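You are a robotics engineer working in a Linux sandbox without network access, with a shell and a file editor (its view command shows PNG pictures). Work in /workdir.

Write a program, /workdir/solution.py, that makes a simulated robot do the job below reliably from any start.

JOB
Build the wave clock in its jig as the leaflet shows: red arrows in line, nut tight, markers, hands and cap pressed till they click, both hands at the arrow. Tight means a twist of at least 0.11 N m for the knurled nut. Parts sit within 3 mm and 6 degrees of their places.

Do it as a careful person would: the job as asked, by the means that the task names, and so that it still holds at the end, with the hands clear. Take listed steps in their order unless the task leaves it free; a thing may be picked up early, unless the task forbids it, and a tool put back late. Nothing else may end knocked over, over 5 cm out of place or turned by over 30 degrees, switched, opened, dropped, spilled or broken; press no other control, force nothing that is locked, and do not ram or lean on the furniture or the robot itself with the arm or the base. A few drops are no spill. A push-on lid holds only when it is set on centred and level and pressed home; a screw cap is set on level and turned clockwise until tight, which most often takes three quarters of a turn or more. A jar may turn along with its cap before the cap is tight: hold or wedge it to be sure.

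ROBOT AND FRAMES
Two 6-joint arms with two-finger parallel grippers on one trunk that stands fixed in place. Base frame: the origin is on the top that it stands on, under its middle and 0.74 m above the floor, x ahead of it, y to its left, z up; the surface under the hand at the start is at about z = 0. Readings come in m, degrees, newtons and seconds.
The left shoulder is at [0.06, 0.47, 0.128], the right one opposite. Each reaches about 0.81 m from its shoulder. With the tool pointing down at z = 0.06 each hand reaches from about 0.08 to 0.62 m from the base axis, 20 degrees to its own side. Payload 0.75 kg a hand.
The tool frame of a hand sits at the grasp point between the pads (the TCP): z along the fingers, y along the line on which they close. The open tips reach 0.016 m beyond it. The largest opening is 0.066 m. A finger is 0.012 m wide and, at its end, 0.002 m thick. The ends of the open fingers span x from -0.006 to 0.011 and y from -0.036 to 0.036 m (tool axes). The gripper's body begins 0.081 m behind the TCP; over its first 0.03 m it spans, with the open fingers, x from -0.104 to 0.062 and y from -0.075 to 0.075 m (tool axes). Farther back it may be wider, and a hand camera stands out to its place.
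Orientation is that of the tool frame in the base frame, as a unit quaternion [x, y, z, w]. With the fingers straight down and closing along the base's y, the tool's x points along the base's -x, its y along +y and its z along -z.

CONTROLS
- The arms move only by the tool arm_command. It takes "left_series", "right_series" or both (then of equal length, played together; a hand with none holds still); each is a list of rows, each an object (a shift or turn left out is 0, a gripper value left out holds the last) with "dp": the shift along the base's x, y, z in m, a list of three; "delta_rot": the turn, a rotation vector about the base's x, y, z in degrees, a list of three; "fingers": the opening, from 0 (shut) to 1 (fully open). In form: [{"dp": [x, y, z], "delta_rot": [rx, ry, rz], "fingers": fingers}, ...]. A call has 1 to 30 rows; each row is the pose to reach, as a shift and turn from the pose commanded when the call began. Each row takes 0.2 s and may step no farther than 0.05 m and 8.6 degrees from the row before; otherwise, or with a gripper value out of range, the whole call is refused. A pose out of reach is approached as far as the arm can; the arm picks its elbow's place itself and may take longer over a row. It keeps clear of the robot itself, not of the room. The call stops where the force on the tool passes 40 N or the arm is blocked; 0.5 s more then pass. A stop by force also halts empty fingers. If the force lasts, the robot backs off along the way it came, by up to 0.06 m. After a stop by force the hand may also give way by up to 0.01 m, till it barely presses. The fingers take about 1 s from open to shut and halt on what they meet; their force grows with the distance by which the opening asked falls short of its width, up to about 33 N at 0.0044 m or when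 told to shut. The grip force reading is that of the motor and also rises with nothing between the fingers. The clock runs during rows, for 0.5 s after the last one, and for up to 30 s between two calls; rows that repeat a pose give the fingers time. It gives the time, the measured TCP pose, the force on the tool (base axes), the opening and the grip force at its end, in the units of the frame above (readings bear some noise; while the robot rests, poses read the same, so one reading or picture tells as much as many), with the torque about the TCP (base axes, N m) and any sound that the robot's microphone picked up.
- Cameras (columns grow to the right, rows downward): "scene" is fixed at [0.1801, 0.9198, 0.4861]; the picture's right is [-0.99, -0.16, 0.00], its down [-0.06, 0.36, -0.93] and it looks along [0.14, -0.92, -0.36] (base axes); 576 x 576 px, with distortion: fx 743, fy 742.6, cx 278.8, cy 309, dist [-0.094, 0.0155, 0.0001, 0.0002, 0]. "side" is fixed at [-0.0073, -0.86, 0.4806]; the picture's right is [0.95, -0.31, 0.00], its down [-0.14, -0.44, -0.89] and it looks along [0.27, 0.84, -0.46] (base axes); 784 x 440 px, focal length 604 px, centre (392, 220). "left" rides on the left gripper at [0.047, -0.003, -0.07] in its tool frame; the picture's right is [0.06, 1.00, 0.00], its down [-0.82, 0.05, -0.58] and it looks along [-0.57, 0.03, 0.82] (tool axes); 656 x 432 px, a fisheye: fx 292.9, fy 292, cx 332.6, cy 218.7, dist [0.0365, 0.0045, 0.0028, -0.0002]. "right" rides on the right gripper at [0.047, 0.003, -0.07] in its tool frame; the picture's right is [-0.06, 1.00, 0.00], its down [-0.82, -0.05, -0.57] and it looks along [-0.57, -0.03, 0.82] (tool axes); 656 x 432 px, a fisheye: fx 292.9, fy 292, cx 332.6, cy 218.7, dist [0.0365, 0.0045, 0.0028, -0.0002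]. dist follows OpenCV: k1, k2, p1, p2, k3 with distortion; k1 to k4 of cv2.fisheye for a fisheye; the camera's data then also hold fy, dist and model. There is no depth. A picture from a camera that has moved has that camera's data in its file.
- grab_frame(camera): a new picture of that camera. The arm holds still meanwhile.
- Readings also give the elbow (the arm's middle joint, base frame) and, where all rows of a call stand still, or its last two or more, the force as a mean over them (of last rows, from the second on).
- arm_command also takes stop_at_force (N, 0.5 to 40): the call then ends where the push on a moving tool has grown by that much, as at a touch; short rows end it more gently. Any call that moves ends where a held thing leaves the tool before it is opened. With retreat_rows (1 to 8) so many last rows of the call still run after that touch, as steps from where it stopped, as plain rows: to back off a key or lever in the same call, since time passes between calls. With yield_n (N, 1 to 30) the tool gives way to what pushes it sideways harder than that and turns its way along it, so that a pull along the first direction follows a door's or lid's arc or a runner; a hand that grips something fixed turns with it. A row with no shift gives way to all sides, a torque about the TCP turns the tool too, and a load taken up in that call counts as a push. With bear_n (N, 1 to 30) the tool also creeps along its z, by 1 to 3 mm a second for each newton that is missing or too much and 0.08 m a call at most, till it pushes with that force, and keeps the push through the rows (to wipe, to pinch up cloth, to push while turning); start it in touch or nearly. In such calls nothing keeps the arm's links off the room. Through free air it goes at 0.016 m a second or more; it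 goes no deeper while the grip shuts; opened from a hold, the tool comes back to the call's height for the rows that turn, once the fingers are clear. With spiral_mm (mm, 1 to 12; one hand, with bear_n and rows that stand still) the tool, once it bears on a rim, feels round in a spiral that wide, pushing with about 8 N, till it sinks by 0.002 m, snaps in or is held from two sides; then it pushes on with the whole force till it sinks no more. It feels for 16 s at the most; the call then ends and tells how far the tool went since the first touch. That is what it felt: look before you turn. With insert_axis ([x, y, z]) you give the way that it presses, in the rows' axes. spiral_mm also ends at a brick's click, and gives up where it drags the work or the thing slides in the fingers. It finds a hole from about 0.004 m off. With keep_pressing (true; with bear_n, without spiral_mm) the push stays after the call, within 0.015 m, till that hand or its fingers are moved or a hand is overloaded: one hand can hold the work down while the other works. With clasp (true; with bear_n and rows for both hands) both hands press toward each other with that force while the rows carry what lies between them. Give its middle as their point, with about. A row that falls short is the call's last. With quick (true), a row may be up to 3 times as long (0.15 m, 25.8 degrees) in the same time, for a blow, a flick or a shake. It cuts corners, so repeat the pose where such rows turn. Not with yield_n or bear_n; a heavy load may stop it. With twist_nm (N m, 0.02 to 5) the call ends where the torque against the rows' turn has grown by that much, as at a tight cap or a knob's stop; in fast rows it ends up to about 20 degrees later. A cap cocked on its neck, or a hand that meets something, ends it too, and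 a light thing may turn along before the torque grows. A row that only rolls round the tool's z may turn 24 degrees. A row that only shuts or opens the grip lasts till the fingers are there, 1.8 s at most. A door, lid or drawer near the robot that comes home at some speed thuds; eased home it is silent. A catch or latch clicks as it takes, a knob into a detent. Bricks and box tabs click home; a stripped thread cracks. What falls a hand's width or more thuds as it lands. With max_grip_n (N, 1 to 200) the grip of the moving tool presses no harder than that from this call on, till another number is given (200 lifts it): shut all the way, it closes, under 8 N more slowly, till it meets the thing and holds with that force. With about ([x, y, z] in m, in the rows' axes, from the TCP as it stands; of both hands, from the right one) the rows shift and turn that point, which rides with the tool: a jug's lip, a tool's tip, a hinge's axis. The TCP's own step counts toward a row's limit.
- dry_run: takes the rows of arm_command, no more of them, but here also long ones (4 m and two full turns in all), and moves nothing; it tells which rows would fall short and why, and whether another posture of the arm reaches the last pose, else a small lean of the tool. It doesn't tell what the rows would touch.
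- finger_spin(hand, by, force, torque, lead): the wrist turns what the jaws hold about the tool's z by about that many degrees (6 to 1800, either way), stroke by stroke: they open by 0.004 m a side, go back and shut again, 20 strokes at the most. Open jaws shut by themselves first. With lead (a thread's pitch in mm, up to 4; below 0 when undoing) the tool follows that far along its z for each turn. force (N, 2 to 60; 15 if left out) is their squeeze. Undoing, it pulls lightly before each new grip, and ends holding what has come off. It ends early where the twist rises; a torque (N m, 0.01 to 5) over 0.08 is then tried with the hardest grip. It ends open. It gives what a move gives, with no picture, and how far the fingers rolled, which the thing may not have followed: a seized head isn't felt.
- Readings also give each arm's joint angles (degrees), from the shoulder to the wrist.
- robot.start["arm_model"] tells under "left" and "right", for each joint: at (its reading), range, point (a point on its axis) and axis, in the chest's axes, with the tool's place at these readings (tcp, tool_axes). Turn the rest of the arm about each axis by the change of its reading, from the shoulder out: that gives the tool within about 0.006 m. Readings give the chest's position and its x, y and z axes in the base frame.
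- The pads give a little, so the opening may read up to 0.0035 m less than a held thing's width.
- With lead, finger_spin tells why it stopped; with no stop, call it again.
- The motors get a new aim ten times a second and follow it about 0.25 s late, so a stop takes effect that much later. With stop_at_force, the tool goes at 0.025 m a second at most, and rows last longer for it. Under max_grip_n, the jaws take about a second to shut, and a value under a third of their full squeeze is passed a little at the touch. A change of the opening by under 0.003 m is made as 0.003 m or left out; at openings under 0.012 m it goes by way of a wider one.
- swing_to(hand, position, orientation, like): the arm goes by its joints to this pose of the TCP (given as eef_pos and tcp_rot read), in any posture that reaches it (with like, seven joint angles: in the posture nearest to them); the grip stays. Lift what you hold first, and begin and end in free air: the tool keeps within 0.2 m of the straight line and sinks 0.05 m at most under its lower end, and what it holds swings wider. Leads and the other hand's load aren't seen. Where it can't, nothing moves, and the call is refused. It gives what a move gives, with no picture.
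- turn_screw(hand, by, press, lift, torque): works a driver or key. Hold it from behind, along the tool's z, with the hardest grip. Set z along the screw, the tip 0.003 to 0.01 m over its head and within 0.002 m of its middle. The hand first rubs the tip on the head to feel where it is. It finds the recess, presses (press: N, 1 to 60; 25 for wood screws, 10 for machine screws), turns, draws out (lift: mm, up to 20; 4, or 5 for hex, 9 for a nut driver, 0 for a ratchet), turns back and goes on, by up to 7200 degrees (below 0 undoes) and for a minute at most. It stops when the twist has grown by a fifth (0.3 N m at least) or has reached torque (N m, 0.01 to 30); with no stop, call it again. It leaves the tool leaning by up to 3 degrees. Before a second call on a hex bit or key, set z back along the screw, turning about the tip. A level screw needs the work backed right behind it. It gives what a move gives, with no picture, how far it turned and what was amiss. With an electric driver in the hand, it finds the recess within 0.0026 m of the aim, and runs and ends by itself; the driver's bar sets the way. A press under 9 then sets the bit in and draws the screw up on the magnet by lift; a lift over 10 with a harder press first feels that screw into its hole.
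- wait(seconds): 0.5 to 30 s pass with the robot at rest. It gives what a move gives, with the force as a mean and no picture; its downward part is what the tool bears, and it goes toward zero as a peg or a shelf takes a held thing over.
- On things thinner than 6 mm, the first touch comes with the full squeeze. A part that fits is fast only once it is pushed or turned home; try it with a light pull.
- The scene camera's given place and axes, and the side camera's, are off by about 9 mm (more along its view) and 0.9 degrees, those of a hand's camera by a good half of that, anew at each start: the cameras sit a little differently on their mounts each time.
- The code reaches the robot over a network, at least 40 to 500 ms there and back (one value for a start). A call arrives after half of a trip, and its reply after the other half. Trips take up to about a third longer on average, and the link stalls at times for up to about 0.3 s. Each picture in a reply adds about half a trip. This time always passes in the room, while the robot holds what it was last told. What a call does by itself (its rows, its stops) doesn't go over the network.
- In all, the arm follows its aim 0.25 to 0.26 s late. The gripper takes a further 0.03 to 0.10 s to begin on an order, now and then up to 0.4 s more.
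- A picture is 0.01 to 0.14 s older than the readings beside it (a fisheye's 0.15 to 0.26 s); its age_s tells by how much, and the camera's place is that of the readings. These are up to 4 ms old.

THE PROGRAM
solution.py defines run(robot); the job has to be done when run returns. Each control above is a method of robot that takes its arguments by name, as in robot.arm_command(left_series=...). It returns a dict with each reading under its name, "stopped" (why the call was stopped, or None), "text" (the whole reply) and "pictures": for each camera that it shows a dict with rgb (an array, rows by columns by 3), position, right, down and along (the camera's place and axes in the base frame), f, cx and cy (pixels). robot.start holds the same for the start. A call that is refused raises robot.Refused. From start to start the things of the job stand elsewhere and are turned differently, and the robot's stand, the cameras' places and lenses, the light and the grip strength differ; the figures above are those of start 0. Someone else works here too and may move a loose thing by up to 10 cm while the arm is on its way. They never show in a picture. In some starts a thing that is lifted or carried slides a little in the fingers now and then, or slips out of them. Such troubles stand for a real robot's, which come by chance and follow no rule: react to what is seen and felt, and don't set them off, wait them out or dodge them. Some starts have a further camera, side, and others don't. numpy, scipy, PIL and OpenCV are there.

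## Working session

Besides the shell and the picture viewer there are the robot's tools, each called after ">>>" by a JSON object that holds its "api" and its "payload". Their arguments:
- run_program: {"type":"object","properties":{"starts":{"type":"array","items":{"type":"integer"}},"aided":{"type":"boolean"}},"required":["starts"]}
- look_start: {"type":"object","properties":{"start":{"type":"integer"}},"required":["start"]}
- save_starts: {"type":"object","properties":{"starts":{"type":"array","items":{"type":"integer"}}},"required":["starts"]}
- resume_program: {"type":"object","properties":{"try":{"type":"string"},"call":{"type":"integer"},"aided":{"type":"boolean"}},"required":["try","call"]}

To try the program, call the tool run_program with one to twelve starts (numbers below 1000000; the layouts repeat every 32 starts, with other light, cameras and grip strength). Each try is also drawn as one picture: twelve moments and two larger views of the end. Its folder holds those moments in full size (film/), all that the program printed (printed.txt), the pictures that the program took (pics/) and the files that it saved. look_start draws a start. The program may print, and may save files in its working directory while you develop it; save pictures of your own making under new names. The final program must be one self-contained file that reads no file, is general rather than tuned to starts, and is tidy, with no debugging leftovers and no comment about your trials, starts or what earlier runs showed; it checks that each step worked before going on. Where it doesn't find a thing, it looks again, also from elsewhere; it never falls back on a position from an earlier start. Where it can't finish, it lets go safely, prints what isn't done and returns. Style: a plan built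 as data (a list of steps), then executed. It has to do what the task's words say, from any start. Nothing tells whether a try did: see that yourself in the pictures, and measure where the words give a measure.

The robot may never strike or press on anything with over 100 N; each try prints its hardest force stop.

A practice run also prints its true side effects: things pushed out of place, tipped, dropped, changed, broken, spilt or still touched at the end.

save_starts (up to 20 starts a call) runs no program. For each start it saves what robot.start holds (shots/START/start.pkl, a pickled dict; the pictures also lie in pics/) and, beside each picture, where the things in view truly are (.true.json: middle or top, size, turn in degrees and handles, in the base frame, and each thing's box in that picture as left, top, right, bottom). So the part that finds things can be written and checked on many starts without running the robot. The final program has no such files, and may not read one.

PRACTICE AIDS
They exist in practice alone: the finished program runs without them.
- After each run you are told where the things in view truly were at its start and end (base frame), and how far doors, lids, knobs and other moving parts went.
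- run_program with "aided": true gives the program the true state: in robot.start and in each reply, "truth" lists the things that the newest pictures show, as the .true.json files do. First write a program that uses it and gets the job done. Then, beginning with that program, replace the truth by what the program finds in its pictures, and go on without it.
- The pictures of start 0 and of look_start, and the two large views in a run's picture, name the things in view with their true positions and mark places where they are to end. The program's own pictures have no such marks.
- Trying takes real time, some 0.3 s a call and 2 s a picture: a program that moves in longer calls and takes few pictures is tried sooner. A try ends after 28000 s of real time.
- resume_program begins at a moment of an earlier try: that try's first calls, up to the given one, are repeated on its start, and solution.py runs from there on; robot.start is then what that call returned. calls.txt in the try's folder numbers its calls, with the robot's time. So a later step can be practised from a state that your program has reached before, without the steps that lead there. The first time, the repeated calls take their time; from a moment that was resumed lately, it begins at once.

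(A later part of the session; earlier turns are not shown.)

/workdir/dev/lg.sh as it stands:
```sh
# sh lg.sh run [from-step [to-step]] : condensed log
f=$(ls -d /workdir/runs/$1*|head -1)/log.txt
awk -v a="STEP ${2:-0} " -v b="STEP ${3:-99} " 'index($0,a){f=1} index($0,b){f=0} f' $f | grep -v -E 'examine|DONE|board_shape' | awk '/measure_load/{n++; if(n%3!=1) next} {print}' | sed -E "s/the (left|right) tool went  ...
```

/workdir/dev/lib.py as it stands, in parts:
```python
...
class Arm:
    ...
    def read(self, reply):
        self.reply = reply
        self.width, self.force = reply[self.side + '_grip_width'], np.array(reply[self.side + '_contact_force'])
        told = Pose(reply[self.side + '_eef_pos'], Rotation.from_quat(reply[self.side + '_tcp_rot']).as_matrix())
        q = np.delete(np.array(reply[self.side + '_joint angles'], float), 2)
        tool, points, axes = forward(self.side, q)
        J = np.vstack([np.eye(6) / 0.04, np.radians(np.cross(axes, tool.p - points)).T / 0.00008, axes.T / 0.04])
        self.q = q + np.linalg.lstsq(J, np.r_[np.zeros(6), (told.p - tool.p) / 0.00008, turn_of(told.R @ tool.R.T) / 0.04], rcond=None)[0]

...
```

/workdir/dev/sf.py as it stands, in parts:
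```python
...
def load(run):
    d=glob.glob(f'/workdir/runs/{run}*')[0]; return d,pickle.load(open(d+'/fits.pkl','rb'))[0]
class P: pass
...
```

```bash
cd /workdir; grep -n "def fit_movement" -A32 tmp/src_ctx5/k_job.py; sed -n 112,120p runs/032_start6/replies.txt | cut -c1-400; cat dev/hx.py
```

```text
41:    def fit_movement(self):
42-        """Dips one corner into the pocket, slides it against the walls and lays the movement flat."""
43-        arm = self.fetch(MOVEMENT, 'jig', level(Z * (POCKET_FLOOR + 0.0035)))
44-        self.deliver(arm, 0.025)
45-        part, held, seat = arm.load.part, arm.load.held, self.places['jig'] @ level(Z * POCKET_FLOOR)
46-        corner = np.array([-0.028, -0.028 * SENSE[arm.side], 0])
47-        inward = seat.R @ unit(-corner)
48-
49-        def tool(tipped, inset):
50-            return seat.turned(np.cross(inward, Z) * 5.5 * tipped, seat(corner)).shifted(inward * inset + Z * 0.0005) @ held.inverse()
51-
52-        for _ in range(3):
53-            arm.settle(tool(1, 0.004).shifted(Z * 0.011), 0.0008, 0.003)
54-            arm.go(tool(1, 0.004), step=0.003, free=False)
55-            arm.follow([arm.yielding(tool(1, 0.004 - 0.0065 * k), -k * (inward + Z), held(corner)) for k in (0.25, 0.5, 0.75, 1, 1)], free=False)
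56-            arm.follow([arm.yielding(tool(1 - k, -0.002), -0.6 * inward - (1 + 3 * k) * Z, held.p) for k in (0.2, 0.4, 0.6, 0.8, 1, 1)], free=False)
57-            if (arm.pose @ held).p[2] < POCKET_FLOOR + 0.003:
58-                break
59-            arm.go(arm.pose.shifted(Z * 0.012), step=0.006, free=False)
60-            self.deliver(arm, 0.025)
61-            held, seat = arm.load.held, self.places['jig'] @ level(Z * POCKET_FLOOR)
62-        else:
63-            raise Setback('the movement does not go into the pocket')
64-        arm.go(arm.pose, free=False)
65-        self.let_go(arm, 0.04)
66-        part.pose = seat
67-        self.parts.append(part)
68-        views = list(map(self.view, self.close_views(seat(Z * 0.02), 0.18, arm)))
69-        fits = [fit_part(SHAFT, seat.shifted(Z * lift), (2, 2, 3, 3, 3, 0.01), views) for lift in (0, 0.005)]
70-        part.pose = max(fits, key=lambda fit: fit.count).pose
71-        if max(fit.support for fit in fits) < 0.5 or abs(part.pose.p[2] - POCKET_FLOOR) > 0.002 or part.pose.tilt > 2.5:
72-            raise Setback('the movement does not lie flat in the pocket')
73-        part.pose, part.fitted = fit_part(SHAFT, level([*part.pose.p[:2], POCKET_FLOOR], seat.yaw), (1, 1, 0.5, 0.01, 0.01, 0.01), views, 0.002).pose, True
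#9 arm_command {} [5]
clock: 17.7
left_eef_pos: [0.32, 0.448, 0.2258]
left_tcp_rot: [-0.001, 0.991, -0.01, -0.132]
left_contact_force: [-1.2, 0.7, 0.6]
left_mean force: [-1.12, 0.05, 0.02]
left_ft_torque: [0.04, 0.04, 0.01]
left_grip_width: 0.066
left_grip_force: 0.0
# practice harness
import sys,time,pickle,os
from lib import *
import lib
class Rec:
    def __init__(s,r,n=0): s.r=r; s.start=r.start; s.n=n; s.Refused=r.Refused; s.f=open('replies.txt','w')
    def __getattr__(s,name):
        def f(**k):
            o=getattr(s.r,name)(**k); s.n+=1
            if name!='grab_frame':
                opts={a:b for a,b in k.items() if 'series' not in a}; s.f.write(f'#{s.n} {name} {opts} {[len(b) for a,b in k.items() if "series" in a]}\n{o["text"]}\n'); s.f.flush()
            return o
        return f
def save(name,robot,state,arms):
    for a in arms.values(): a.robot=None
    for p in arms['left'].cal.pictures: p.forget()
    pickle.dump((robot.n,state),open(f'ck_{name}.pkl','wb'))
    for a in arms.values(): a.robot=robot
    print('checkpoint',name,'call',robot.n)
def load(path,robot):
    n,state=pickle.load(open(path,'rb')); return Rec(robot,n),state
TOUR=[(0.2,-22,0,0),(0.2,10,70,-20),(0.2,5,-70,20),(0.18,25,0,35),(0.2,-10,100,40),(0.17,20,-20,-40)]
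def calibrate(A,cal):
    L,R=A['left'],A['right']
    for a in A.values():
        a.go(Pose([0.33,SHOULDER[a.side][1]*0.9,0.24],attitude(0,-15,0)),opening=0.066,rest=2)
        for w in (0.066,0.018):
            a.fingers(w,5); cal.absorb(a.look(),['fingers'])
        a.fingers(0.066,2)
    def first(p,kind,region):
        pose,sc=spot_landmark(cal,[p],kind,lambda c:(c[...,0]>region[0])&(c[...,0]<region[1])&(c[...,1]>region[2])&(c[...,1]<region[3]))
        if kind in BOARDS: cal.add_landmark(kind,partial(board_shape,kind),pose); cal.absorb(p,[kind]); return
        pose=fit_shape(partial(dial_shape,hours=(),centre=False) if kind=='dial' else partial(jig_shape,turned=False),pose,(20,20,.01,.01,.01,.01),[(p,cal.camera(p))],0.02).pose
        yaw=spot_arrow(cal,[p],pose.p+Z*0.006*(kind=='jig'),0.07 if kind=='dial' else 0.13); print(kind,sc,pose.p,yaw)
        cal.add_landmark(kind,dial_shape if kind=='dial' else jig_shape,level(pose.p,yaw)); cal.absorb(p,[kind],8)
    def tour(a,T,names,views):
        for v in views:
            g=a.view_of(T,*v)
            if g.p[2]<0.11: g=g.shifted(Z*(0.11-g.p[2]))
            if g.p[0]>0.45 or g([-0.1,0,-0.08])[0]>0.56 or norm(g.p[:2])<0.22 or a.way(a.pose,g) is None: continue
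            a.go(g,rest=2); p=a.look(); cal.absorb(p,names); p.forget()
    L.go(L.view_of(np.array([0.27,0.31,0.04]),0.33,-5),rest=2); first(L.look(),'dial',(0.05,0.5,0.15,0.5))
    tour(L,cal.landmark('dial').p,['dial'],TOUR)
    L.go(L.view_of(np.array([0.29,0.05,0.02]),0.35,-5),rest=2); first(L.look(),'jig',(0.1,0.5,-0.1,0.2))
    tour(L,cal.landmark('jig').p+Z*0.02,['jig','dial'],TOUR)
    L.go(Pose([0.27,0.33,0.2],attitude(-30)))
    R.go(R.view_of(np.array([0.3,-0.19,0.01]),0.37,-10),rest=2); p=R.look(); first(p,'rack',(0.1,0.45,-0.4,-0.05)); first(p,'tray',(cal.landmark('rack').p[0]+0.06,0.6,-0.4,-0.05))
    tour(R,(cal.landmark('rack').p+cal.landmark('tray').p)/2,['rack','tray'],TOUR)
    tour(R,cal.landmark('rack').p,['rack','tray','jig'],TOUR[:3])
    tour(R,cal.landmark('jig').p+Z*0.02,['rack','tray','jig'],TOUR)
    for p in cal.pictures:
        if 'fingers' not in p.sightings: cal.absorb(p,['rack','tray','jig','dial']); p.forget()
    cal.solve(cal.pictures)
def to_mine(cal,T):
    tr={t['name']:np.array(t['centre']) for t in T}; tray=cal.landmark('tray')
    a=np.array([tr[k][:2] for k in('poured clock dial','rubber washer','brass washer','knurled nut')]); b=np.array([cal.landmark('dial').p[:2]]+[tray([x,-.025,0])[:2] for x in(-.09,-.03,.03)])
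    A,B=a-a.mean(0),b-b.mean(0); yaw=np.degrees(np.arctan2((A[:,0]*B[:,1]-A[:,1]*B[:,0]).sum(),(A*B).sum())); P=level([0,0,0],yaw); P.p[:2]=b.mean(0)-P(np.r_[a.mean(0),0])[:2]; return P
def mm(v): return (np.asarray(v)*1000).round(1).tolist()
def note(o):
    skip=('left_','right_','chest','clock','left joints','right joints','truth')
    return [l for l in o['text'].split('\n') if l and not l.startswith(skip)]

TIP=0.0156
def resume(path,robot):
    robot,state=load(path,robot)
    for a in state[1].values(): a.robot=robot; a.read(robot.start)
    return robot,state
def st(a,tag,goal): print(tag,mm(a.pose.p-goal.p),turn_of(a.pose.R@goal.R.T).round(1),'F',a.force,'w',a.width,a.reply[a.side+'_grip_force'],[t[:130] for t in note(a.reply)] or '')

def hold(low,pitch=0,delta=0):
    """part pose in the tool frame; the lowest tip corner is `low` above the part's origin"""
    R=attitude(delta,pitch); x0=0.002+pitch*1e-4; up=low+(0.0086-x0)*np.sin(np.radians(max(pitch,0)))
    return Pose(Z*up-R@[x0,0,TIP],R).inverse()
def pick(a,part,H,width,tag,lift=0.03,grip=200):
    g=part@H.inverse(); a.go(Pose([*g.p[:2],max(a.pose.p[2],0.1)],g.R),opening=min(0.066,width+0.014)); a.go(g.shifted(Z*0.02),step=0.025); a.settle(g.shifted(Z*0.02),0.001,0.002)
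    a.go(g,step=0.007); a.settle(g,0.0008,0.0006); st(a,tag+' down',g); a.fingers(0,6,max_grip_n=grip); st(a,tag+' shut',g); H=a.pose.inverse()@part
    a.go(g.shifted(Z*lift),step=0.01,rest=2); return H
def inhand(a,kind,H,pics,tag,sig=(2,.3,.7,.3,2,2)):
    p=a.look(); cam=a.cal.camera(p).at(a.cal.mount(a.side)); f=fit_part(kind,H,sig,[(p,cam)]); pics[tag]=(p,cam,kind,f.pose)
    print(tag,'in hand',mm(f.pose.p-H.p),turn_of(f.pose.R@H.R.T).round(1),'sup %.2f'%f.support,f.count); return f.pose
def seen(a,kind,pose,pics,tag,sig=(2,2,.01,.01,.01,3)):
    p=a.look(); cam=a.cal.camera(p); f=fit_part(kind,pose,sig,[(p,cam)]); pics[tag]=(p,cam,kind,f.pose)
    print(tag,'seen',mm(f.pose.p-pose.p),turn_of(f.pose.R@pose.R.T).round(1),'sup %.2f'%f.support,f.count); return f.pose
def dump(pics):
    from dv import crop,sheet
    if pics: sheet([crop(p,c,k,f,*((150,1) if k in(MOVEMENT,HOUR,MINUTE) else (75,2))) for p,c,k,f in pics.values()],'/workdir/tmp/m.png',cols=4,labels=list(pics))
def inhand2(a,kind,H,pics,tag,sig=(3,.3,4,.3,3,.5)):
    p=a.look(); cam=a.cal.camera(p).at(a.cal.mount(a.side))
    f=max((fit_part(kind,H.shifted(Z*dz),sig,[(p,cam)]) for dz in (0,.005)),key=lambda f:f.count); f=fit_part(kind,f.pose,sig,[(p,cam)],0.002); pics[tag]=(p,cam,kind,f.pose)
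    print(tag,'in hand',mm(f.pose.p-H.p),turn_of(f.pose.R@H.R.T).round(1),'sup %.2f'%f.support,f.count,f.sigma.round(2)); return f.pose
```

```bash
cd /workdir; sh dev/lg.sh 032_start4 4 14 | cut -c1-190 | head -120
```

```text
#97 STEP 4 movement in the pocket
#101 plan_move clock movement [283.3 -396.1 0.1] yaw-57.5 tilt0.1 right lean 10/10 depth 3.5 to jig [351.7 51.9 33.5] yaw-0.1 tilt0.0 q [ 16. -14. 150. 4. 33. -19.] [ 60.
#103 fit take clock movement d [0.4 0.1 0.0] [-0. 0. 0.2] sup 0.83/242 -> [283.7 -396.0 0.1] yaw-57.3 tilt0.1
#109 take w 0.0549
#113 fit measure_load clock movement d [-0.4 -0.1 -0.2] [ 0.1 0.4 -0. ] sup 0.79/231 -> [-0.4 -0.1 -0.2]
#113 fit refit jig_shape d [-0.1 -0.1 -0.0] [-0. -0. -0.1] sup 0.42/41 -> [351.5 51.7 -0.1] yaw-0.2 tilt0.0
#119 let_go [350.5 50.9 32.5] yaw0.1 tilt0.3 miss [-1.1 -0.8 -1.0]
#126 fit fit_movement shaft d [-0.1 -0.6 0.7] [-0.3 -0.3 -0. ] sup 0.78/94 -> [351.4 51.1 30.7] yaw-0.2 tilt0.4
#126 fit fit_movement shaft d [-0.2 -0.7 -4.2] [-0.3 -0.3 -0. ] sup 0.78/94 -> [351.3 51.1 30.8] yaw-0.2 tilt0.5
#126 fit fit_movement shaft d [-0.2 0.2 0.4] [-0. -0. -0.] sup 0.80/95 -> [351.2 51.3 30.4] yaw-0.2 tilt0.0
#126 STEP 5 rubber washer on the shaft
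#130 plan_move rubber washer [474.6 -165.9 16.2] yaw-62.4 tilt0.1 right lean 15/15 depth 4.5 to jig [351.2 51.3 52.0] yaw59.8 tilt0.0 q [36. 28. 91. 2. 45. -7.] [62. 42. 
#132 fit take rubber washer d [0.1 0.3 0.0] [ 0. -0. 0.] sup 0.98/90 -> [474.7 -165.6 16.2] yaw-62.4 tilt0.1
#138 take w 0.021
#140 fit measure_load rubber washer d [0.0 -0.0 -0.9] [-0. -0.8 -0. ] sup 0.69/41 -> [0.0 -0.0 -0.9]
#140 fit refit jig_shape d [-0.1 -0.1 -0.3] [-0. 0. 0.4] sup 0.50/44 -> [351.4 51.6 -0.3] yaw0.2 tilt0.0
#148 let_go [351.4 50.8 51.1] yaw60.3 tilt0.0 miss [0.2 -0.4 -0.9]
#151 STEP 6 rubber washer down
#157 push4 at [353.4 55.6 51.1] F [2. 4.8 3.7]
#158 push0 at [353.0 54.9 51.7] F [-3.4 -6.7 -2.1]
#159 press height 0.5
#159 STEP 7 room for the dial
#167 plan_move small [224.7 7.3 5.9] yaw0.0 tilt0.0 right lean 0/0 depth 4.5 to rack [353.3 -170.7 13.5] yaw48.0 tilt0.0 q [72. 36. 75. -1. 67. -3.] [ 46. 21. 101. -1. 57
#169 fit take small d [0.1 -0.2 -0.0] [ 0. -0. -0.] sup 0.95/56 -> [224.8 7.1 5.9] yaw0.0 tilt0.0
#173 take w 0.0115
#175 fit measure_load small d [0.1 -0.1 -1.2] [ 0. -0.1 -0. ] sup 0.74/20 -> [0.1 -0.1 -1.2]
#179 let_go [354.6 -170.2 13.7] yaw48.0 tilt0.1 miss [1.1 0.6 0.2]
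#182 STEP 8 dial on the posts arrows in line
#187 fit refit dial_shape d [0.3 -0.4 -0.1] [ 0. -0. -0.] sup 0.91/325 -> [289.7 284.1 45.9] yaw-27.1 tilt0.0
#187 plan_dial_grip [360.2 343.3 66.5] yaw-35.0 tilt100.0 q [ -6. 37. 104. 56. 107. 117.] [ 20. 33. 113. 101. 79. 120.]
#189 fit take_dial dial_shape d [0.9 -0.2 -0.0] [-0.1 0. -0. ] sup 0.60/128 -> [290.6 283.9 46.0] yaw-27.1 tilt0.1
#198 fit watch_dial dial_shape d [-0.7 -4.2 -2.3] [ 1.8 -0.3 -0. ] sup 0.76/99 -> [349.4 46.8 112.2] yaw-0.1 tilt8.3
#198 fit watch_dial dial_shape d [0.0 -0.0 0.0] [ 0. -0. 0.] sup 0.76/99 -> [349.4 46.8 112.2] yaw-0.1 tilt8.3
#200 fit watch_dial dial_shape d [0.5 0.1 -0.1] [-0. 0.1 0.1] sup 0.81/112 -> [349.8 51.3 99.0] yaw-0.0 tilt6.3
#200 fit watch_dial dial_shape d [0.0 0.0 -0.0] [-0. 0. 0.] sup 0.81/112 -> [349.8 51.3 99.0] yaw-0.0 tilt6.2
#202 fit watch_dial dial_shape d [-0.2 0.2 0.0] [ 0. -0.1 -0.1] sup 0.80/112 -> [350.5 51.3 96.8] yaw0.1 tilt6.5
#202 fit watch_dial dial_shape d [0.0 -0.0 0.0] [ 0. 0. -0.] sup 0.80/112 -> [350.5 51.3 96.8] yaw0.1 tilt6.5
#204 fit watch_dial dial_shape d [0.2 0.3 -0.2] [ 0. -0.1 0. ] sup 0.79/109 -> [350.8 51.1 72.1] yaw0.1 tilt6.6
#204 fit watch_dial dial_shape d [-0.0 0.0 -0.0] [-0. -0. -0.] sup 0.79/109 -> [350.8 51.1 72.1] yaw0.1 tilt6.6
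#212 fit watch_dial dial_shape d [0.3 0.7 0.6] [-0.1 -0.2 -0.5] sup 0.82/122 -> [351.4 51.9 55.6] yaw-0.2 tilt0.3
#212 fit watch_dial dial_shape d [-0.0 0.0 0.0] [-0. -0. -0.] sup 0.82/122 -> [351.4 51.9 55.6] yaw-0.2 tilt0.3
#214 STEP 9 brass washer on the shaft
#218 plan_move brass washer [502.1 -219.3 16.2] yaw-62.4 tilt0.0 right lean 15/15 depth 4.5 to dial [351.1 51.2 61.0] yaw59.8 tilt0.0 q [30. 27. 92. -2. 44. 4.] [62. 42. 
#220 fit take brass washer d [0.1 0.3 -0.0] [-0. 0. 0.] sup 0.84/65 -> [502.3 -219.1 16.2] yaw-62.4 tilt0.0
#223 take w 0.0187
#225 fit measure_load brass washer d [0.1 -0.0 -0.9] [-0. 1.4 -0. ] sup 1.00/46 -> [0.1 -0.0 -0.9]
#225 fit refit dial_shape d [-0.1 -0.1 0.6] [ 0. -0. 0.1] sup 0.91/89 -> [351.3 51.8 55.6] yaw-0.1 tilt0.0
#230 let_go [351.2 51.2 60.7] yaw59.9 tilt0.1 miss [0.2 0.1 -0.3]
#233 STEP 10 brass washer down
#238 push4 at [352.4 55.3 60.7] F [2.1 4.2 2.1]
#239 push0 at [352.6 55.3 61.8] F [-0.9 -1.8 0. ]
#240 press height 2.0
#240 STEP 11 nut on the shaft
#244 plan_move knurled nut [530.1 -272.4 16.1] yaw-62.4 tilt0.0 right lean 10/10 depth 6.0 to dial [351.1 51.1 62.0] yaw59.9 tilt0.0 q [23. 30. 86. 0. 53. -4.] [61. 47. 4
#246 fit take knurled nut d [-0.0 0.2 0.0] [-0. 0. 0.] sup 0.77/62 -> [530.1 -272.1 16.1] yaw-62.4 tilt0.0
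#252 take w 0.0181
#254 fit measure_load knurled nut d [-0.0 0.0 -0.7] [-0. 0. 0.] sup 0.78/39 -> [-0.0 0.0 -0.7]
#254 fit refit dial_shape d [0.4 -0.2 0.5] [ 0. -0. -0.1] sup 0.91/93 -> [351.7 51.6 55.5] yaw-0.2 tilt0.0
#259 let_go [350.9 50.9 62.4] yaw59.9 tilt0.1 miss [-0.6 0.1 0.4]
#262 STEP 12 nut tight
#267 fit refit dial_shape d [-0.6 -0.2 0.5] [-0. -0. 0.] sup 0.91/265 -> [351.1 51.3 55.5] yaw-0.2 tilt0.1
#267 see knurled nut d [-0.7 0.6 -0.8] [350.7 51.5 61.2] yaw-0.2 tilt0.4 sup 0.78/93 dial [351.1 51.3 55.0] yaw-0.2 tilt0.0 jig yaw 0.2
#335 NOTE left the torque grew by the amount asked ['stopped in row 16 (left hand): the torque grew by the amount asked; the commanded pose is now the measured one'] at [
#343 nut_holds True 0.24
#349 fit refit dial_shape d [0.5 0.2 0.7] [-0. 0. -0.] sup 0.39/112 -> [351.6 51.5 55.7] yaw-0.2 tilt0.0
#349 fit refit dial_shape d [0.4 0.2 0.7] [-0. 0. -0.2] sup 0.38/105 -> [351.5 51.6 55.7] yaw2.6 tilt0.0
#349 fit refit dial_shape d [0.6 -0.0 0.7] [0. 0.1 0.8] sup 0.37/109 -> [351.7 51.3 55.7] yaw-2.4 tilt0.1
#349 see knurled nut d [0.3 1.1 -1.9] [351.2 51.8 55.1] yaw-0.2 tilt0.1 sup 0.79/95 dial [351.1 51.3 55.0] yaw-0.2 tilt0.0 jig yaw 0.2
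#349 STEP 13 at 12 in its hole
#354 plan_move large [245.3 -64.9 5.7] yaw-0.0 tilt0.1 left lean 15/15 depth 2.5 to dial [447.4 51.0 55.0] yaw-45.2 tilt0.0 q [72. 40. 70. -4. 59. 28.] [46. 37. 66. 4. 64
#357 fit take large d [-0.2 0.7 0.0] [-0. 0. 0.] sup 0.64/49 -> [245.1 -64.2 5.7] yaw-0.0 tilt0.1
#363 take w 0.0163
#365 fit measure_load large d [-0.8 0.0 -4.9] [ 0. -1.6 -0. ] sup 1.00/54 -> [-0.8 0.0 -4.9]
#365 fit refit dial_shape d [1.1 -1.3 0.2] [-0. 0. -0.4] sup 0.31/20 -> [352.2 50.1 55.2] yaw-0.6 tilt0.0
#365 fit refit dial_shape d [1.0 -1.1 0.3] [-0. 0. -1.] sup 0.29/19 -> [352.1 50.2 55.3] yaw1.8 tilt0.0
#365 fit refit dial_shape d [1.0 -1.1 0.2] [-0. 0. 0.4] sup 0.32/22 -> [352.1 50.3 55.2] yaw-2.8 tilt0.0
#371 down [0.9 -0.2 6.1] [-0.2 -0.2 0.1] F [ 3.6 -2.7 2. ] w 0.0163
#372 push4 [0.7 -0.0 5.8] [-0.2 -0.2 0.1] F [-0.6 -1.6 5.5] w 0.0163
#373 NOTE left None ['went: [0.0006 -0.0004 -0.0045]'] at [450.2 49.1 80.5] w 0.0163
#373 spiral [1.5 -0.6 1.4] [-0.9 -0.8 -0.2] F [ 6.2 -4.7 11.5] w 0.0163
#374 push12 [-0.3 1.7 -4.0] [0.5 0.5 0.1] F [-3.4 3.5 17.2] w 0.0165
#375 push20 [-0.7 1.4 -6.3] [0.8 0.6 0.1] F [ 5.9 -4.1 28.1] w 0.0165
#376 push28 [-0.7 1.5 -6.4] [0.8 0.6 0.1] F [ 3.2 -4.2 34.8] w 0.0165
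#377 NOTE left the force on the tool passed its limit at 40 N (the readings are from after the stop) ['stops so far: 1 the hardest at 40 N' at [448.0 50.9 72.8] w 0.0165
#377 push34 [-0.6 1.3 -6.2] [0.8 0.5 0.2] F [ 3.8 -3.1 4. ] w 0.0165
#378 NOTE left None ['stops so far: 1 the hardest at 40 N'] at [448.4 50.6 72.8] w 0.0165
#378 push3 [-0.3 0.9 -6.3] [ 0.2 -0.1 0.1] F [ 4.4 -5.3 8.9] w 0.0165
#378 let_go [447.1 52.0 48.7] yaw-45.1 tilt0.2 miss [-0.3 0.9 -6.3]
#379 NOTE left None ['stops so far: 1 the hardest at 40 N'] at [450.1 51.8 73.0] w 0.0206
#380 NOTE left None ['stops so far: 1 the hardest at 40 N'] at [451.3 53.4 73.0] w 0.0283
#381 NOTE left None ['stops so far: 1 the hardest at 40 N'] at [451.7 53.5 93.0] w 0.0285
#382 NOTE left None ['stops so far: 1 the hardest at 40 N'] at [425.9 61.3 120.0] w 0.066
#384 NOTE left None ['stops so far: 1 the hardest at 40 N'] at [446.2 77.8 121.9] w 0.066
#385 fit refit dial_shape d [0.4 -0.1 0.6] [-0. 0. 0.2] sup 0.33/76 -> [351.5 51.2 55.6] yaw0.0 tilt0.0
#385 fit refit dial_shape d [0.4 -0.0 0.6] [-0. -0. -0.7] sup 0.34/76 -> [351.5 51.3 55.6] yaw2.1 tilt0.0
#385 fit refit dial_shape d [0.4 -0.1 0.6] [-0. 0. 0.8] sup 0.36/78 -> [351.5 51.2 55.6] yaw-2.3 tilt0.0
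#385 see large d [0.5 1.7 5.7] [447.8 52.7 60.7] yaw-45.2 tilt0.5 sup 0.98/121 dial [351.1 51.3 55.0] yaw-0.2 tilt0.0 jig yaw 0.2
#385 PRINT Setback: the large has not gone in.
#385 RECOVER
#386 NOTE left None ['stops so far: 1 the hardest at 40 N'] at [268.7 447.6 220.8] w 0.066
#387 NOTE right None ['stops so far: 1 the hardest at 40 N'] at [448.4 28.1 140.1] w 0.066
#389 NOTE right None ['stops so far: 1 the hardest at 40 N'] at [424.4 40.7 131.4] w 0.066
#390 plan_move large [447.9 52.1 60.6] yaw-45.2 tilt0.4 left lean 15/15 depth 2.5 to dial [447.4 51.0 55.0] yaw-45.2 tilt0.0 q [46. 36. 66. 4. 64. -2.] [46. 37. 66. 4. 64
#391 NOTE right None ['stops so far: 1 the hardest at 40 N'] at [270.7 -445.4 218.6] w 0.066
#392 NOTE left None ['stops so far: 1 the hardest at 40 N'] at [447.7 52.4 101.5] w 0.03
#393 fit take large d [0.1 0.6 0.0] [ 0. -0. 0.] sup 1.00/76 -> [448.0 52.6 60.6] yaw-45.2 tilt0.4
#394 NOTE left None ['stops so far: 1 the hardest at 40 N'] at [448.2 52.7 98.1] w 0.03
#395 NOTE left None ['stops so far: 1 the hardest at 40 N'] at [447.4 52.0 80.6] w 0.03
#396 NOTE left None ['stops so far: 1 the hardest at 40 N'] at [446.7 53.0 79.2] w 0.03
#397 NOTE left None ['stops so far: 1 the hardest at 40 N'] at [449.0 51.9 79.6] w 0.03
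#398 NOTE left None ['stops so far: 1 the hardest at 40 N'] at [447.8 53.0 77.9] w 0.03
#399 NOTE left None ['stops so far: 1 the hardest at 40 N'] at [447.7 53.1 78.1] w 0.0163
#400 NOTE left None ['stops so far: 1 the hardest at 40 N'] at [448.2 53.7 97.0] w 0.0163
#400 take w 0.0163
#401 NOTE left None ['stops so far: 1 the hardest at 40 N'] at [446.5 52.9 93.9] w 0.0163
#402 fit measure_load large d [-0.6 0.1 0.2] [ 0. -1.8 0. ] sup 0.98/44 -> [-0.6 0.1 0.2]
#402 fit refit dial_shape d [0.7 -0.4 0.4] [-0.1 0. 0.1] sup 0.39/24 -> [351.9 51.0 55.4] yaw-0.1 tilt0.1
#402 fit refit dial_shape d [0.9 -0.5 0.3] [-0. 0. 0.3] sup 0.32/20 -> [352.0 50.8 55.3] yaw3.1 tilt0.0
#402 fit refit dial_shape d [0.9 -0.7 0.2] [-0. 0. 0.9] sup 0.37/23 -> [352.0 50.6 55.2] yaw-2.3 tilt0.0
#403 NOTE left None ['stops so far: 1 the hardest at 40 N'] at [447.9 50.5 84.4] w 0.0163
```

```bash
cd /workdir; cat > dev/rp.py <<'E'
# rp.py run from to side : condensed replies
import sys,re,glob
run,a,b,side=sys.argv[1],int(sys.argv[2]),int(sys.argv[3]),sys.argv[4]
t=open(glob.glob(f'/workdir/runs/{run}*')[0]+'/replies.txt').read()
for blk in re.split(r'(?m)^#',t)[1:]:
    L=blk.split('\n'); n=int(L[0].split()[0])
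    if a<=n<=b:
        d=dict(l.split(': ',1) for l in L[1:] if ': ' in l)
        ex=[l[:70] for l in L[1:] if l and not l.startswith(('left_','right_','chest','clock','stops so far'))]
        print(L[0].replace('arm_command ',''),d.get(side+'_eef_pos'),'F',d.get(side+'_contact_force'),'T',d.get(side+'_ft_torque'),'w',d.get(side+'_grip_width'),'q',d.get(side+'_joint angles') if len(sys.argv)>5 else '',ex or '')
E
python3 dev/rp.py 032_start6 109 120 right q; echo; python3 dev/rp.py 032_start4 113 121 right q; python3 dev/rp.py 032_start4 267 346 left | cut -c1-150
```

```text
109 {} [8] [0.2897, -0.3583, 0.04] F [-2.1, -0.6, -2.7] T [0.03, -0.18, 0.01] w 0.0549 q [18.5, 2.5, 0.0, 127.8, 10.5, 64.3, 25.5] ["right joints allow a turn about the tool's z of: [150.0, -200.0]"]
110 {} [29] [0.3509, 0.0402, 0.0769] F [0.5, 1.4, 0.4] T [-0.15, 0.18, 0.06] w 0.0549 q [57.0, 43.4, 0.0, 53.3, 10.4, 72.1, 142.0] ["right joints allow a turn about the tool's z of: [30.0, -310.0]"]
112 {} [4] [0.3543, 0.042, 0.0605] F [3.5, 6.3, -2.4] T [0.06, 0.0, 0.02] w 0.0549 q [57.2, 40.6, 0.0, 62.2, 9.7, 60.7, 140.7] ["right joints allow a turn about the tool's z of: [30.0, -310.0]"]
113 {} [4] [0.3533, 0.042, 0.0601] F [6.4, 9.7, -0.6] T [-0.14, 0.08, 0.01] w 0.0549 q [57.2, 40.6, 0.0, 62.5, 10.1, 60.6, 140.7] ["right joints allow a turn about the tool's z of: [30.0, -310.0]"]
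114 {} [4] [0.3534, 0.0411, 0.0617] F [4.7, 8.0, -1.2] T [-0.03, 0.01, 0.0] w 0.0549 q [57.2, 40.2, 0.0, 62.8, 9.9, 60.5, 140.7] ["right joints allow a turn about the tool's z of: [30.0, -310.0]"]
115 {} [8] [0.3537, 0.0434, 0.0553] F [3.2, 5.5, 4.4] T [-0.33, -0.06, -0.03] w 0.0549 q [57.3, 40.6, 0.0, 63.5, 10.2, 58.7, 140.5] ["right joints allow a turn about the tool's z of: [30.0, -310.0]"]
116 {} [8] [0.3505, 0.0382, 0.0549] F [1.0, 1.7, -4.0] T [0.29, -0.18, -0.06] w 0.0549 q [57.4, 39.1, 0.0, 66.4, 10.1, 57.1, 140.4] ["right joints allow a turn about the tool's z of: [30.0, -310.0]"]
117 {} [9] [0.3511, 0.0396, 0.0535] F [-1.1, -3.5, 1.2] T [0.22, -0.12, -0.04] w 0.0549 q [56.9, 43.7, 0.0, 57.5, 10.8, 67.0, 141.2] ["right joints allow a turn about the tool's z of: [30.0, -310.0]"]
118 {} [7] [0.3508, 0.0394, 0.0652] F [-2.8, -3.3, -3.1] T [0.21, -0.09, -0.04] w 0.0549 q [57.0, 43.2, 0.0, 56.0, 10.5, 69.2, 141.8] ["right joints allow a turn about the tool's z of: [30.0, -310.0]"]
119 {} [6] [0.3518, 0.0413, 0.0806] F [-4.9, -8.0, -2.6] T [0.13, -0.19, -0.04] w 0.0549 q [56.9, 43.2, 0.0, 53.1, 10.5, 72.1, 142.0] ["right joints allow a turn about the tool's z of: [30.0, -310.0]"]

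114 {} [4] [0.351, 0.0576, 0.0639] F [8.5, 12.6, -0.3] T [-0.19, 0.17, 0.03] w 0.0549 q [60.1, 44.4, 0.0, 54.1, 3.4, 66.1, -30.3] ["right joints allow a turn about the tool's z of: [200.0, -140.0]"]
115 {} [4] [0.3504, 0.0573, 0.065] F [4.5, 9.0, -0.5] T [-0.12, 0.11, -0.03] w 0.0549 q [60.1, 44.2, 0.0, 54.3, 3.4, 66.0, -30.3] ["right joints allow a turn about the tool's z of: [200.0, -140.0]"]
116 {} [8] [0.351, 0.058, 0.0588] F [2.3, 2.2, 0.6] T [0.04, -0.06, -0.01] w 0.0549 q [60.1, 44.4, 0.0, 55.3, 3.4, 64.5, -30.5] ["right joints allow a turn about the tool's z of: [200.0, -140.0]"]
117 {} [8] [0.3464, 0.0541, 0.0575] F [0.6, 1.2, -3.8] T [0.43, -0.2, -0.02] w 0.0549 q [60.4, 42.7, 0.0, 58.7, 3.1, 62.4, -30.5] ["right joints allow a turn about the tool's z of: [200.0, -140.0]"]
118 {} [9] [0.3478, 0.0558, 0.0545] F [-3.9, -7.3, -1.2] T [0.34, -0.2, 0.0] w 0.0549 q [59.8, 48.6, 0.0, 47.5, 4.5, 73.4, -30.5] ["right joints allow a turn about the tool's z of: [200.0, -140.0]"]
119 {} [4] [0.3478, 0.0558, 0.0546] F [3.0, 4.8, 0.0] T [-0.1, 0.11, 0.01] w 0.0549 q [59.8, 48.6, 0.0, 47.5, 4.5, 73.4, -30.5] ["right joints allow a turn about the tool's z of: [200.0, -140.0]"]
120 {} [2] [0.3479, 0.0557, 0.0546] F [3.4, 4.7, 1.0] T [-0.12, 0.1, 0.02] w 0.0589 q [59.8, 48.6, 0.0, 47.5, 4.5, 73.4, -30.5] ["right joints allow a turn about the tool's z of: [200.0, -140.0]"]
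121 {} [2] [0.3479, 0.0557, 0.0547] F [3.5, 4.3, 0.6] T [-0.08, 0.12, 0.03] w 0.0658 q [59.9, 48.5, 0.0, 47.5, 4.4, 73.4, -30.5] ["right joints allow a turn about the tool's z of: [200.0, -140.0]"]
268 {} [18] [0.3506, 0.0588, 0.1128] F [-5.8, 6.6, -1.8] T [-0.07, -0.14, -0.01] w 0.0329 q  ["left joints allow a turn about the tool's z of: [290.0,
269 {} [4] [0.3506, 0.0581, 0.0931] F [0.2, 0.1, 0.6] T [0.0, -0.01, 0.02] w 0.0329 q  ["left joints allow a turn about the tool's z of: [290.0, -60.0
270 {} [8] [0.3512, 0.0584, 0.0816] F [1.4, -1.9, 1.3] T [0.16, 0.08, 0.03] w 0.0329 q  ["left joints allow a turn about the tool's z of: [290.0, -60.
271 {} [4] [0.3513, 0.0593, 0.0798] F [-2.8, 3.0, -1.3] T [-0.04, -0.06, 0.01] w 0.0329 q  ["left joints allow a turn about the tool's z of: [290.0, -
272 {'max_grip_n': 200} [4] [0.3514, 0.0592, 0.0798] F [0.4, -0.7, 0.0] T [0.08, 0.16, -0.01] w 0.0181 q  ["left joints allow a turn about the tool's 
273 {} [4] [0.3514, 0.0592, 0.0798] F [-4.0, 5.9, 2.8] T [-0.13, -0.15, -0.01] w 0.0181 q  ["left joints allow a turn about the tool's z of: [290.0, -
274 {'twist_nm': 0.07} [30] [0.3475, 0.0534, 0.0824] F [2.6, -2.9, 0.0] T [0.25, 0.13, 0.0] w 0.018 q  ["left joints allow a turn about the tool's z o
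275 {} [3] [0.3484, 0.0535, 0.0821] F [1.2, -1.7, 0.0] T [0.08, 0.13, -0.03] w 0.0319 q  ["left joints allow a turn about the tool's z of: [80.0, -260
276 {} [30] [0.3503, 0.0578, 0.0788] F [-0.2, 0.8, -2.2] T [-0.12, -0.1, 0.03] w 0.0319 q  ["left joints allow a turn about the tool's z of: [270.0, -
277 {} [7] [0.3506, 0.0588, 0.0793] F [-1.6, 2.8, -2.3] T [-0.17, -0.08, 0.02] w 0.0319 q  ["left joints allow a turn about the tool's z of: [290.0, -
278 {'max_grip_n': 200} [4] [0.3515, 0.0586, 0.0795] F [2.9, -3.7, -0.6] T [0.08, 0.21, -0.02] w 0.018 q  ["left joints allow a turn about the tool's 
279 {} [4] [0.3508, 0.0592, 0.0797] F [-2.7, 3.3, 4.3] T [-0.21, -0.22, 0.03] w 0.018 q  ["left joints allow a turn about the tool's z of: [290.0, -60
280 {'twist_nm': 0.07} [30] [0.3481, 0.054, 0.0787] F [4.9, -7.1, -1.4] T [0.16, 0.09, -0.01] w 0.0171 q  ["left joints allow a turn about the tool's 
281 {} [3] [0.3482, 0.0539, 0.0788] F [4.5, -7.6, 0.2] T [0.17, 0.05, -0.03] w 0.0321 q  ["left joints allow a turn about the tool's z of: [80.0, -260
282 {} [30] [0.3508, 0.0577, 0.0785] F [5.7, -8.2, -1.4] T [0.01, 0.06, 0.01] w 0.0321 q  ["left joints allow a turn about the tool's z of: [270.0, -7
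283 {} [7] [0.3512, 0.0583, 0.0791] F [1.1, -1.7, -1.4] T [-0.07, -0.13, 0.02] w 0.0321 q  ["left joints allow a turn about the tool's z of: [290.0, -
284 {'max_grip_n': 200} [4] [0.3517, 0.059, 0.0794] F [1.8, -2.0, 0.0] T [0.07, 0.15, 0.01] w 0.0181 q  ["left joints allow a turn about the tool's z 
285 {} [4] [0.3514, 0.0595, 0.0792] F [1.5, -2.7, 7.3] T [0.04, 0.12, -0.03] w 0.0181 q  ["left joints allow a turn about the tool's z of: [290.0, -60
286 {'twist_nm': 0.07} [30] [0.3481, 0.0539, 0.0787] F [0.5, 0.5, -3.7] T [-0.01, -0.05, 0.01] w 0.0181 q  ["left joints allow a turn about the tool's
287 {} [3] [0.3482, 0.0538, 0.079] F [0.8, -0.9, -2.0] T [0.06, -0.01, -0.03] w 0.0321 q  ["left joints allow a turn about the tool's z of: [80.0, -26
288 {} [30] [0.3505, 0.0576, 0.0786] F [0.8, -1.3, -3.0] T [-0.16, -0.09, -0.01] w 0.0321 q  ["left joints allow a turn about the tool's z of: [270.0,
289 {} [7] [0.3507, 0.0587, 0.0793] F [-1.4, 2.0, -2.3] T [-0.15, -0.1, 0.01] w 0.0321 q  ["left joints allow a turn about the tool's z of: [290.0, -6
290 {'max_grip_n': 200} [4] [0.3517, 0.0585, 0.0792] F [1.9, -3.0, 0.4] T [0.11, 0.1, -0.04] w 0.0178 q  ["left joints allow a turn about the tool's z
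291 {} [4] [0.3517, 0.0585, 0.079] F [-1.7, 2.1, 5.3] T [-0.17, -0.14, -0.01] w 0.0178 q  ["left joints allow a turn about the tool's z of: [290.0, -6
292 {'twist_nm': 0.07} [30] [0.348, 0.0543, 0.078] F [4.9, -5.5, -0.1] T [0.17, 0.11, 0.04] w 0.0171 q  ["left joints allow a turn about the tool's z 
293 {} [3] [0.3485, 0.0533, 0.0782] F [4.8, -5.8, -0.2] T [0.12, 0.06, -0.05] w 0.0321 q  ["left joints allow a turn about the tool's z of: [80.0, -26
294 {} [30] [0.3511, 0.0574, 0.0783] F [7.8, -9.8, -0.1] T [0.08, 0.15, -0.02] w 0.0321 q  ["left joints allow a turn about the tool's z of: [270.0, -
295 {} [7] [0.3511, 0.0591, 0.078] F [0.8, -1.3, -1.6] T [-0.09, -0.01, 0.0] w 0.0321 q  ["left joints allow a turn about the tool's z of: [290.0, -60
296 {'max_grip_n': 200} [4] [0.3509, 0.0594, 0.0791] F [-3.3, 3.9, 0.9] T [-0.16, 0.0, 0.01] w 0.0181 q  ["left joints allow a turn about the tool's z
297 {} [4] [0.3514, 0.0589, 0.0788] F [-0.8, 2.2, 6.5] T [-0.07, 0.05, -0.01] w 0.0181 q  ["left joints allow a turn about the tool's z of: [290.0, -6
298 {'twist_nm': 0.07} [30] [0.3481, 0.054, 0.0783] F [-1.2, 1.5, -0.3] T [-0.01, -0.01, 0.0] w 0.0181 q  ["left joints allow a turn about the tool's 
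299 {} [3] [0.3485, 0.0534, 0.0784] F [2.7, -2.7, -0.3] T [0.13, 0.02, -0.04] w 0.0321 q  ["left joints allow a turn about the tool's z of: [80.0, -26
300 {} [30] [0.3508, 0.058, 0.0775] F [2.5, -4.5, -2.4] T [-0.15, -0.06, 0.03] w 0.0321 q  ["left joints allow a turn about the tool's z of: [270.0, -
301 {} [7] [0.3508, 0.0587, 0.0786] F [-1.8, 1.6, -1.4] T [-0.1, -0.03, 0.05] w 0.0321 q  ["left joints allow a turn about the tool's z of: [290.0, -6
302 {'max_grip_n': 200} [4] [0.3509, 0.0588, 0.0795] F [-3.6, 4.0, 0.4] T [-0.14, -0.04, 0.04] w 0.0177 q  ["left joints allow a turn about the tool's
303 {} [4] [0.3513, 0.0584, 0.0786] F [-2.8, 3.3, 4.8] T [-0.21, -0.12, 0.0] w 0.0171 q  ["left joints allow a turn about the tool's z of: [290.0, -60
304 {'twist_nm': 0.07} [30] [0.3483, 0.0541, 0.0811] F [2.3, -2.8, 0.9] T [0.29, 0.19, 0.0] w 0.0171 q  ["left joints allow a turn about the tool's z 
305 {} [3] [0.3479, 0.0536, 0.081] F [-3.3, 4.2, -1.8] T [0.0, -0.09, 0.02] w 0.0321 q  ["left joints allow a turn about the tool's z of: [80.0, -260.
306 {} [30] [0.3518, 0.0576, 0.0772] F [4.3, -5.6, -2.3] T [0.01, -0.06, -0.02] w 0.0321 q  ["left joints allow a turn about the tool's z of: [270.0, 
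307 {} [7] [0.3513, 0.0586, 0.0775] F [0.0, -0.4, -1.3] T [-0.04, 0.01, -0.02] w 0.0321 q  ["left joints allow a turn about the tool's z of: [290.0, -
308 {'max_grip_n': 200} [4] [0.3509, 0.0589, 0.0784] F [-2.1, 2.6, 0.0] T [-0.13, -0.02, 0.0] w 0.0181 q  ["left joints allow a turn about the tool's 
309 {} [4] [0.3511, 0.0588, 0.078] F [-2.6, 2.8, 4.2] T [-0.15, -0.15, 0.03] w 0.0181 q  ["left joints allow a turn about the tool's z of: [290.0, -60
310 {'twist_nm': 0.07} [30] [0.3486, 0.0542, 0.0791] F [1.4, -1.0, -0.5] T [0.26, 0.16, -0.03] w 0.0181 q  ["left joints allow a turn about the tool's
311 {} [3] [0.349, 0.053, 0.0794] F [2.1, -2.7, -0.9] T [0.16, 0.02, -0.07] w 0.0321 q  ["left joints allow a turn about the tool's z of: [80.0, -260.
312 {} [30] [0.351, 0.058, 0.0768] F [4.7, -5.5, -2.0] T [-0.14, -0.02, 0.0] w 0.0321 q  ["left joints allow a turn about the tool's z of: [270.0, -70
313 {} [7] [0.3512, 0.0583, 0.0772] F [1.4, -2.4, -0.9] T [-0.06, -0.13, -0.03] w 0.0321 q  ["left joints allow a turn about the tool's z of: [290.0, 
314 {'max_grip_n': 200} [4] [0.351, 0.0589, 0.0772] F [-0.2, 0.0, 0.6] T [-0.17, -0.04, 0.04] w 0.0181 q  ["left joints allow a turn about the tool's 
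315 {} [4] [0.3511, 0.0588, 0.0771] F [-1.5, 2.8, 4.6] T [-0.19, -0.14, -0.01] w 0.0181 q  ["left joints allow a turn about the tool's z of: [290.0, -
316 {'twist_nm': 0.07} [30] [0.3477, 0.0544, 0.0769] F [0.9, -2.3, -2.7] T [0.01, 0.01, 0.02] w 0.0181 q  ["left joints allow a turn about the tool's 
317 {} [3] [0.3478, 0.0543, 0.0772] F [2.0, -2.7, -1.4] T [0.1, 0.0, 0.0] w 0.0321 q  ["left joints allow a turn about the tool's z of: [80.0, -260.0]
318 {} [30] [0.3512, 0.058, 0.0765] F [6.2, -8.6, -0.2] T [0.08, 0.02, -0.04] w 0.0321 q  ["left joints allow a turn about the tool's z of: [270.0, -7
319 {} [7] [0.3511, 0.0581, 0.0767] F [5.1, -7.2, 0.3] T [0.16, 0.01, -0.04] w 0.0321 q  ["left joints allow a turn about the tool's z of: [290.0, -60
320 {'max_grip_n': 200} [4] [0.3506, 0.0587, 0.0768] F [-1.8, 1.8, -0.2] T [-0.2, -0.02, 0.02] w 0.0171 q  ["left joints allow a turn about the tool's
321 {} [4] [0.3506, 0.059, 0.0766] F [-3.7, 4.9, 2.7] T [-0.21, -0.2, 0.0] w 0.0171 q  ["left joints allow a turn about the tool's z of: [290.0, -60.0
322 {'twist_nm': 0.07} [30] [0.3481, 0.0546, 0.0762] F [-0.6, 0.7, -0.2] T [0.14, 0.02, -0.01] w 0.0171 q  ["left joints allow a turn about the tool's
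323 {} [3] [0.3482, 0.0544, 0.0765] F [0.6, 0.0, -1.0] T [0.11, 0.02, -0.04] w 0.0321 q  ["left joints allow a turn about the tool's z of: [80.0, -260
324 {} [30] [0.35, 0.0577, 0.0761] F [1.6, -1.1, -2.8] T [-0.16, -0.09, 0.01] w 0.0321 q  ["left joints allow a turn about the tool's z of: [270.0, -7
325 {} [7] [0.3506, 0.0595, 0.0766] F [-1.4, 1.0, -1.9] T [-0.17, -0.05, 0.03] w 0.0321 q  ["left joints allow a turn about the tool's z of: [290.0, -
326 {'max_grip_n': 200} [4] [0.351, 0.0599, 0.0768] F [3.1, -3.6, -0.2] T [0.06, 0.15, -0.03] w 0.0181 q  ["left joints allow a turn about the tool's 
327 {} [4] [0.3513, 0.0595, 0.0768] F [-1.8, 2.4, 5.6] T [0.02, 0.1, 0.0] w 0.0181 q  ["left joints allow a turn about the tool's z of: [290.0, -60.0]
328 {'twist_nm': 0.07} [30] [0.3476, 0.0536, 0.0778] F [1.7, -2.9, 0.3] T [0.21, 0.1, 0.0] w 0.0181 q  ["left joints allow a turn about the tool's z o
329 {} [3] [0.3486, 0.0525, 0.0777] F [3.1, -5.1, 0.9] T [0.15, 0.08, -0.02] w 0.0321 q  ["left joints allow a turn about the tool's z of: [80.0, -260
330 {} [30] [0.3513, 0.0582, 0.0769] F [1.7, -3.8, -3.1] T [-0.15, -0.07, 0.01] w 0.0321 q  ["left joints allow a turn about the tool's z of: [270.0, 
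331 {} [7] [0.3505, 0.0595, 0.0762] F [-2.8, 2.7, -2.0] T [-0.15, -0.03, 0.02] w 0.0321 q  ["left joints allow a turn about the tool's z of: [290.0, -
332 {} [4] [0.3518, 0.0581, 0.078] F [-0.2, 0.0, -0.4] T [-0.01, 0.06, 0.0] w 0.0321 q  ["left joints allow a turn about the tool's z of: [290.0, -60.
333 {'max_grip_n': 200} [4] [0.3518, 0.0579, 0.0779] F [2.7, -4.3, 1.4] T [0.1, 0.2, 0.0] w 0.0177 q  ["left joints allow a turn about the tool's z of
334 {} [4] [0.3514, 0.0589, 0.0772] F [-4.4, 4.1, 3.1] T [-0.21, -0.21, 0.02] w 0.0169 q  ["left joints allow a turn about the tool's z of: [290.0, -6
335 {'twist_nm': 0.07} [30] [0.3514, 0.0544, 0.0768] F [-2.0, 4.5, -1.3] T [-0.15, -0.1, -0.01] w 0.0169 q  ["left joints allow a turn about the tool'
336 {} [5] [0.3514, 0.0544, 0.0768] F [-1.1, 0.8, -0.2] T [0.07, 0.08, 0.16] w 0.0169 q  ["left joints allow a turn about the tool's z of: [160.0, -18
337 {} [5] [0.3512, 0.0541, 0.0768] F [-1.6, 0.2, 0.1] T [0.03, 0.04, 0.17] w 0.0169 q  ["left joints allow a turn about the tool's z of: [160.0, -180
338 {} [5] [0.3511, 0.054, 0.0768] F [-0.5, -1.0, 0.3] T [0.05, 0.09, 0.13] w 0.0169 q  ["left joints allow a turn about the tool's z of: [160.0, -190
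339 {} [5] [0.3511, 0.0539, 0.0768] F [0.0, -0.2, -1.0] T [-0.02, 0.04, 0.18] w 0.0169 q  ["left joints allow a turn about the tool's z of: [150.0, -1
340 {} [5] [0.3511, 0.0538, 0.0769] F [3.7, -4.8, 0.3] T [0.09, 0.16, 0.22] w 0.0169 q  ["left joints allow a turn about the tool's z of: [150.0, -190
341 {} [5] [0.351, 0.0538, 0.0769] F [4.6, -5.8, 2.0] T [0.13, 0.16, 0.22] w 0.0169 q  ["left joints allow a turn about the tool's z of: [150.0, -200.
342 {} [5] [0.3509, 0.0537, 0.0769] F [3.9, -5.9, 3.6] T [0.12, 0.16, 0.26] w 0.0169 q  ["left joints allow a turn about the tool's z of: [140.0, -200
343 {} [5] [0.3508, 0.0537, 0.0769] F [3.0, -4.9, 1.2] T [0.12, 0.13, 0.24] w 0.0169 q  ["left joints allow a turn about the tool's z of: [140.0, -200
344 {} [3] [0.351, 0.0538, 0.0764] F [3.6, -5.0, 1.2] T [0.13, 0.15, 0.03] w 0.0319 q  ["left joints allow a turn about the tool's z of: [140.0, -200.
345 {} [9] [0.3503, 0.0542, 0.1072] F [3.3, -4.3, -0.5] T [0.08, -0.01, -0.02] w 0.0319 q  ["left joints allow a turn about the tool's z of: [140.0, -
346 {} [11] [0.3605, 0.0425, 0.1291] F [7.4, -9.9, 2.9] T [0.1, 0.17, -0.04] w 0.066 q  ["left joints allow a turn about the tool's z of: [150.0, -190
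```

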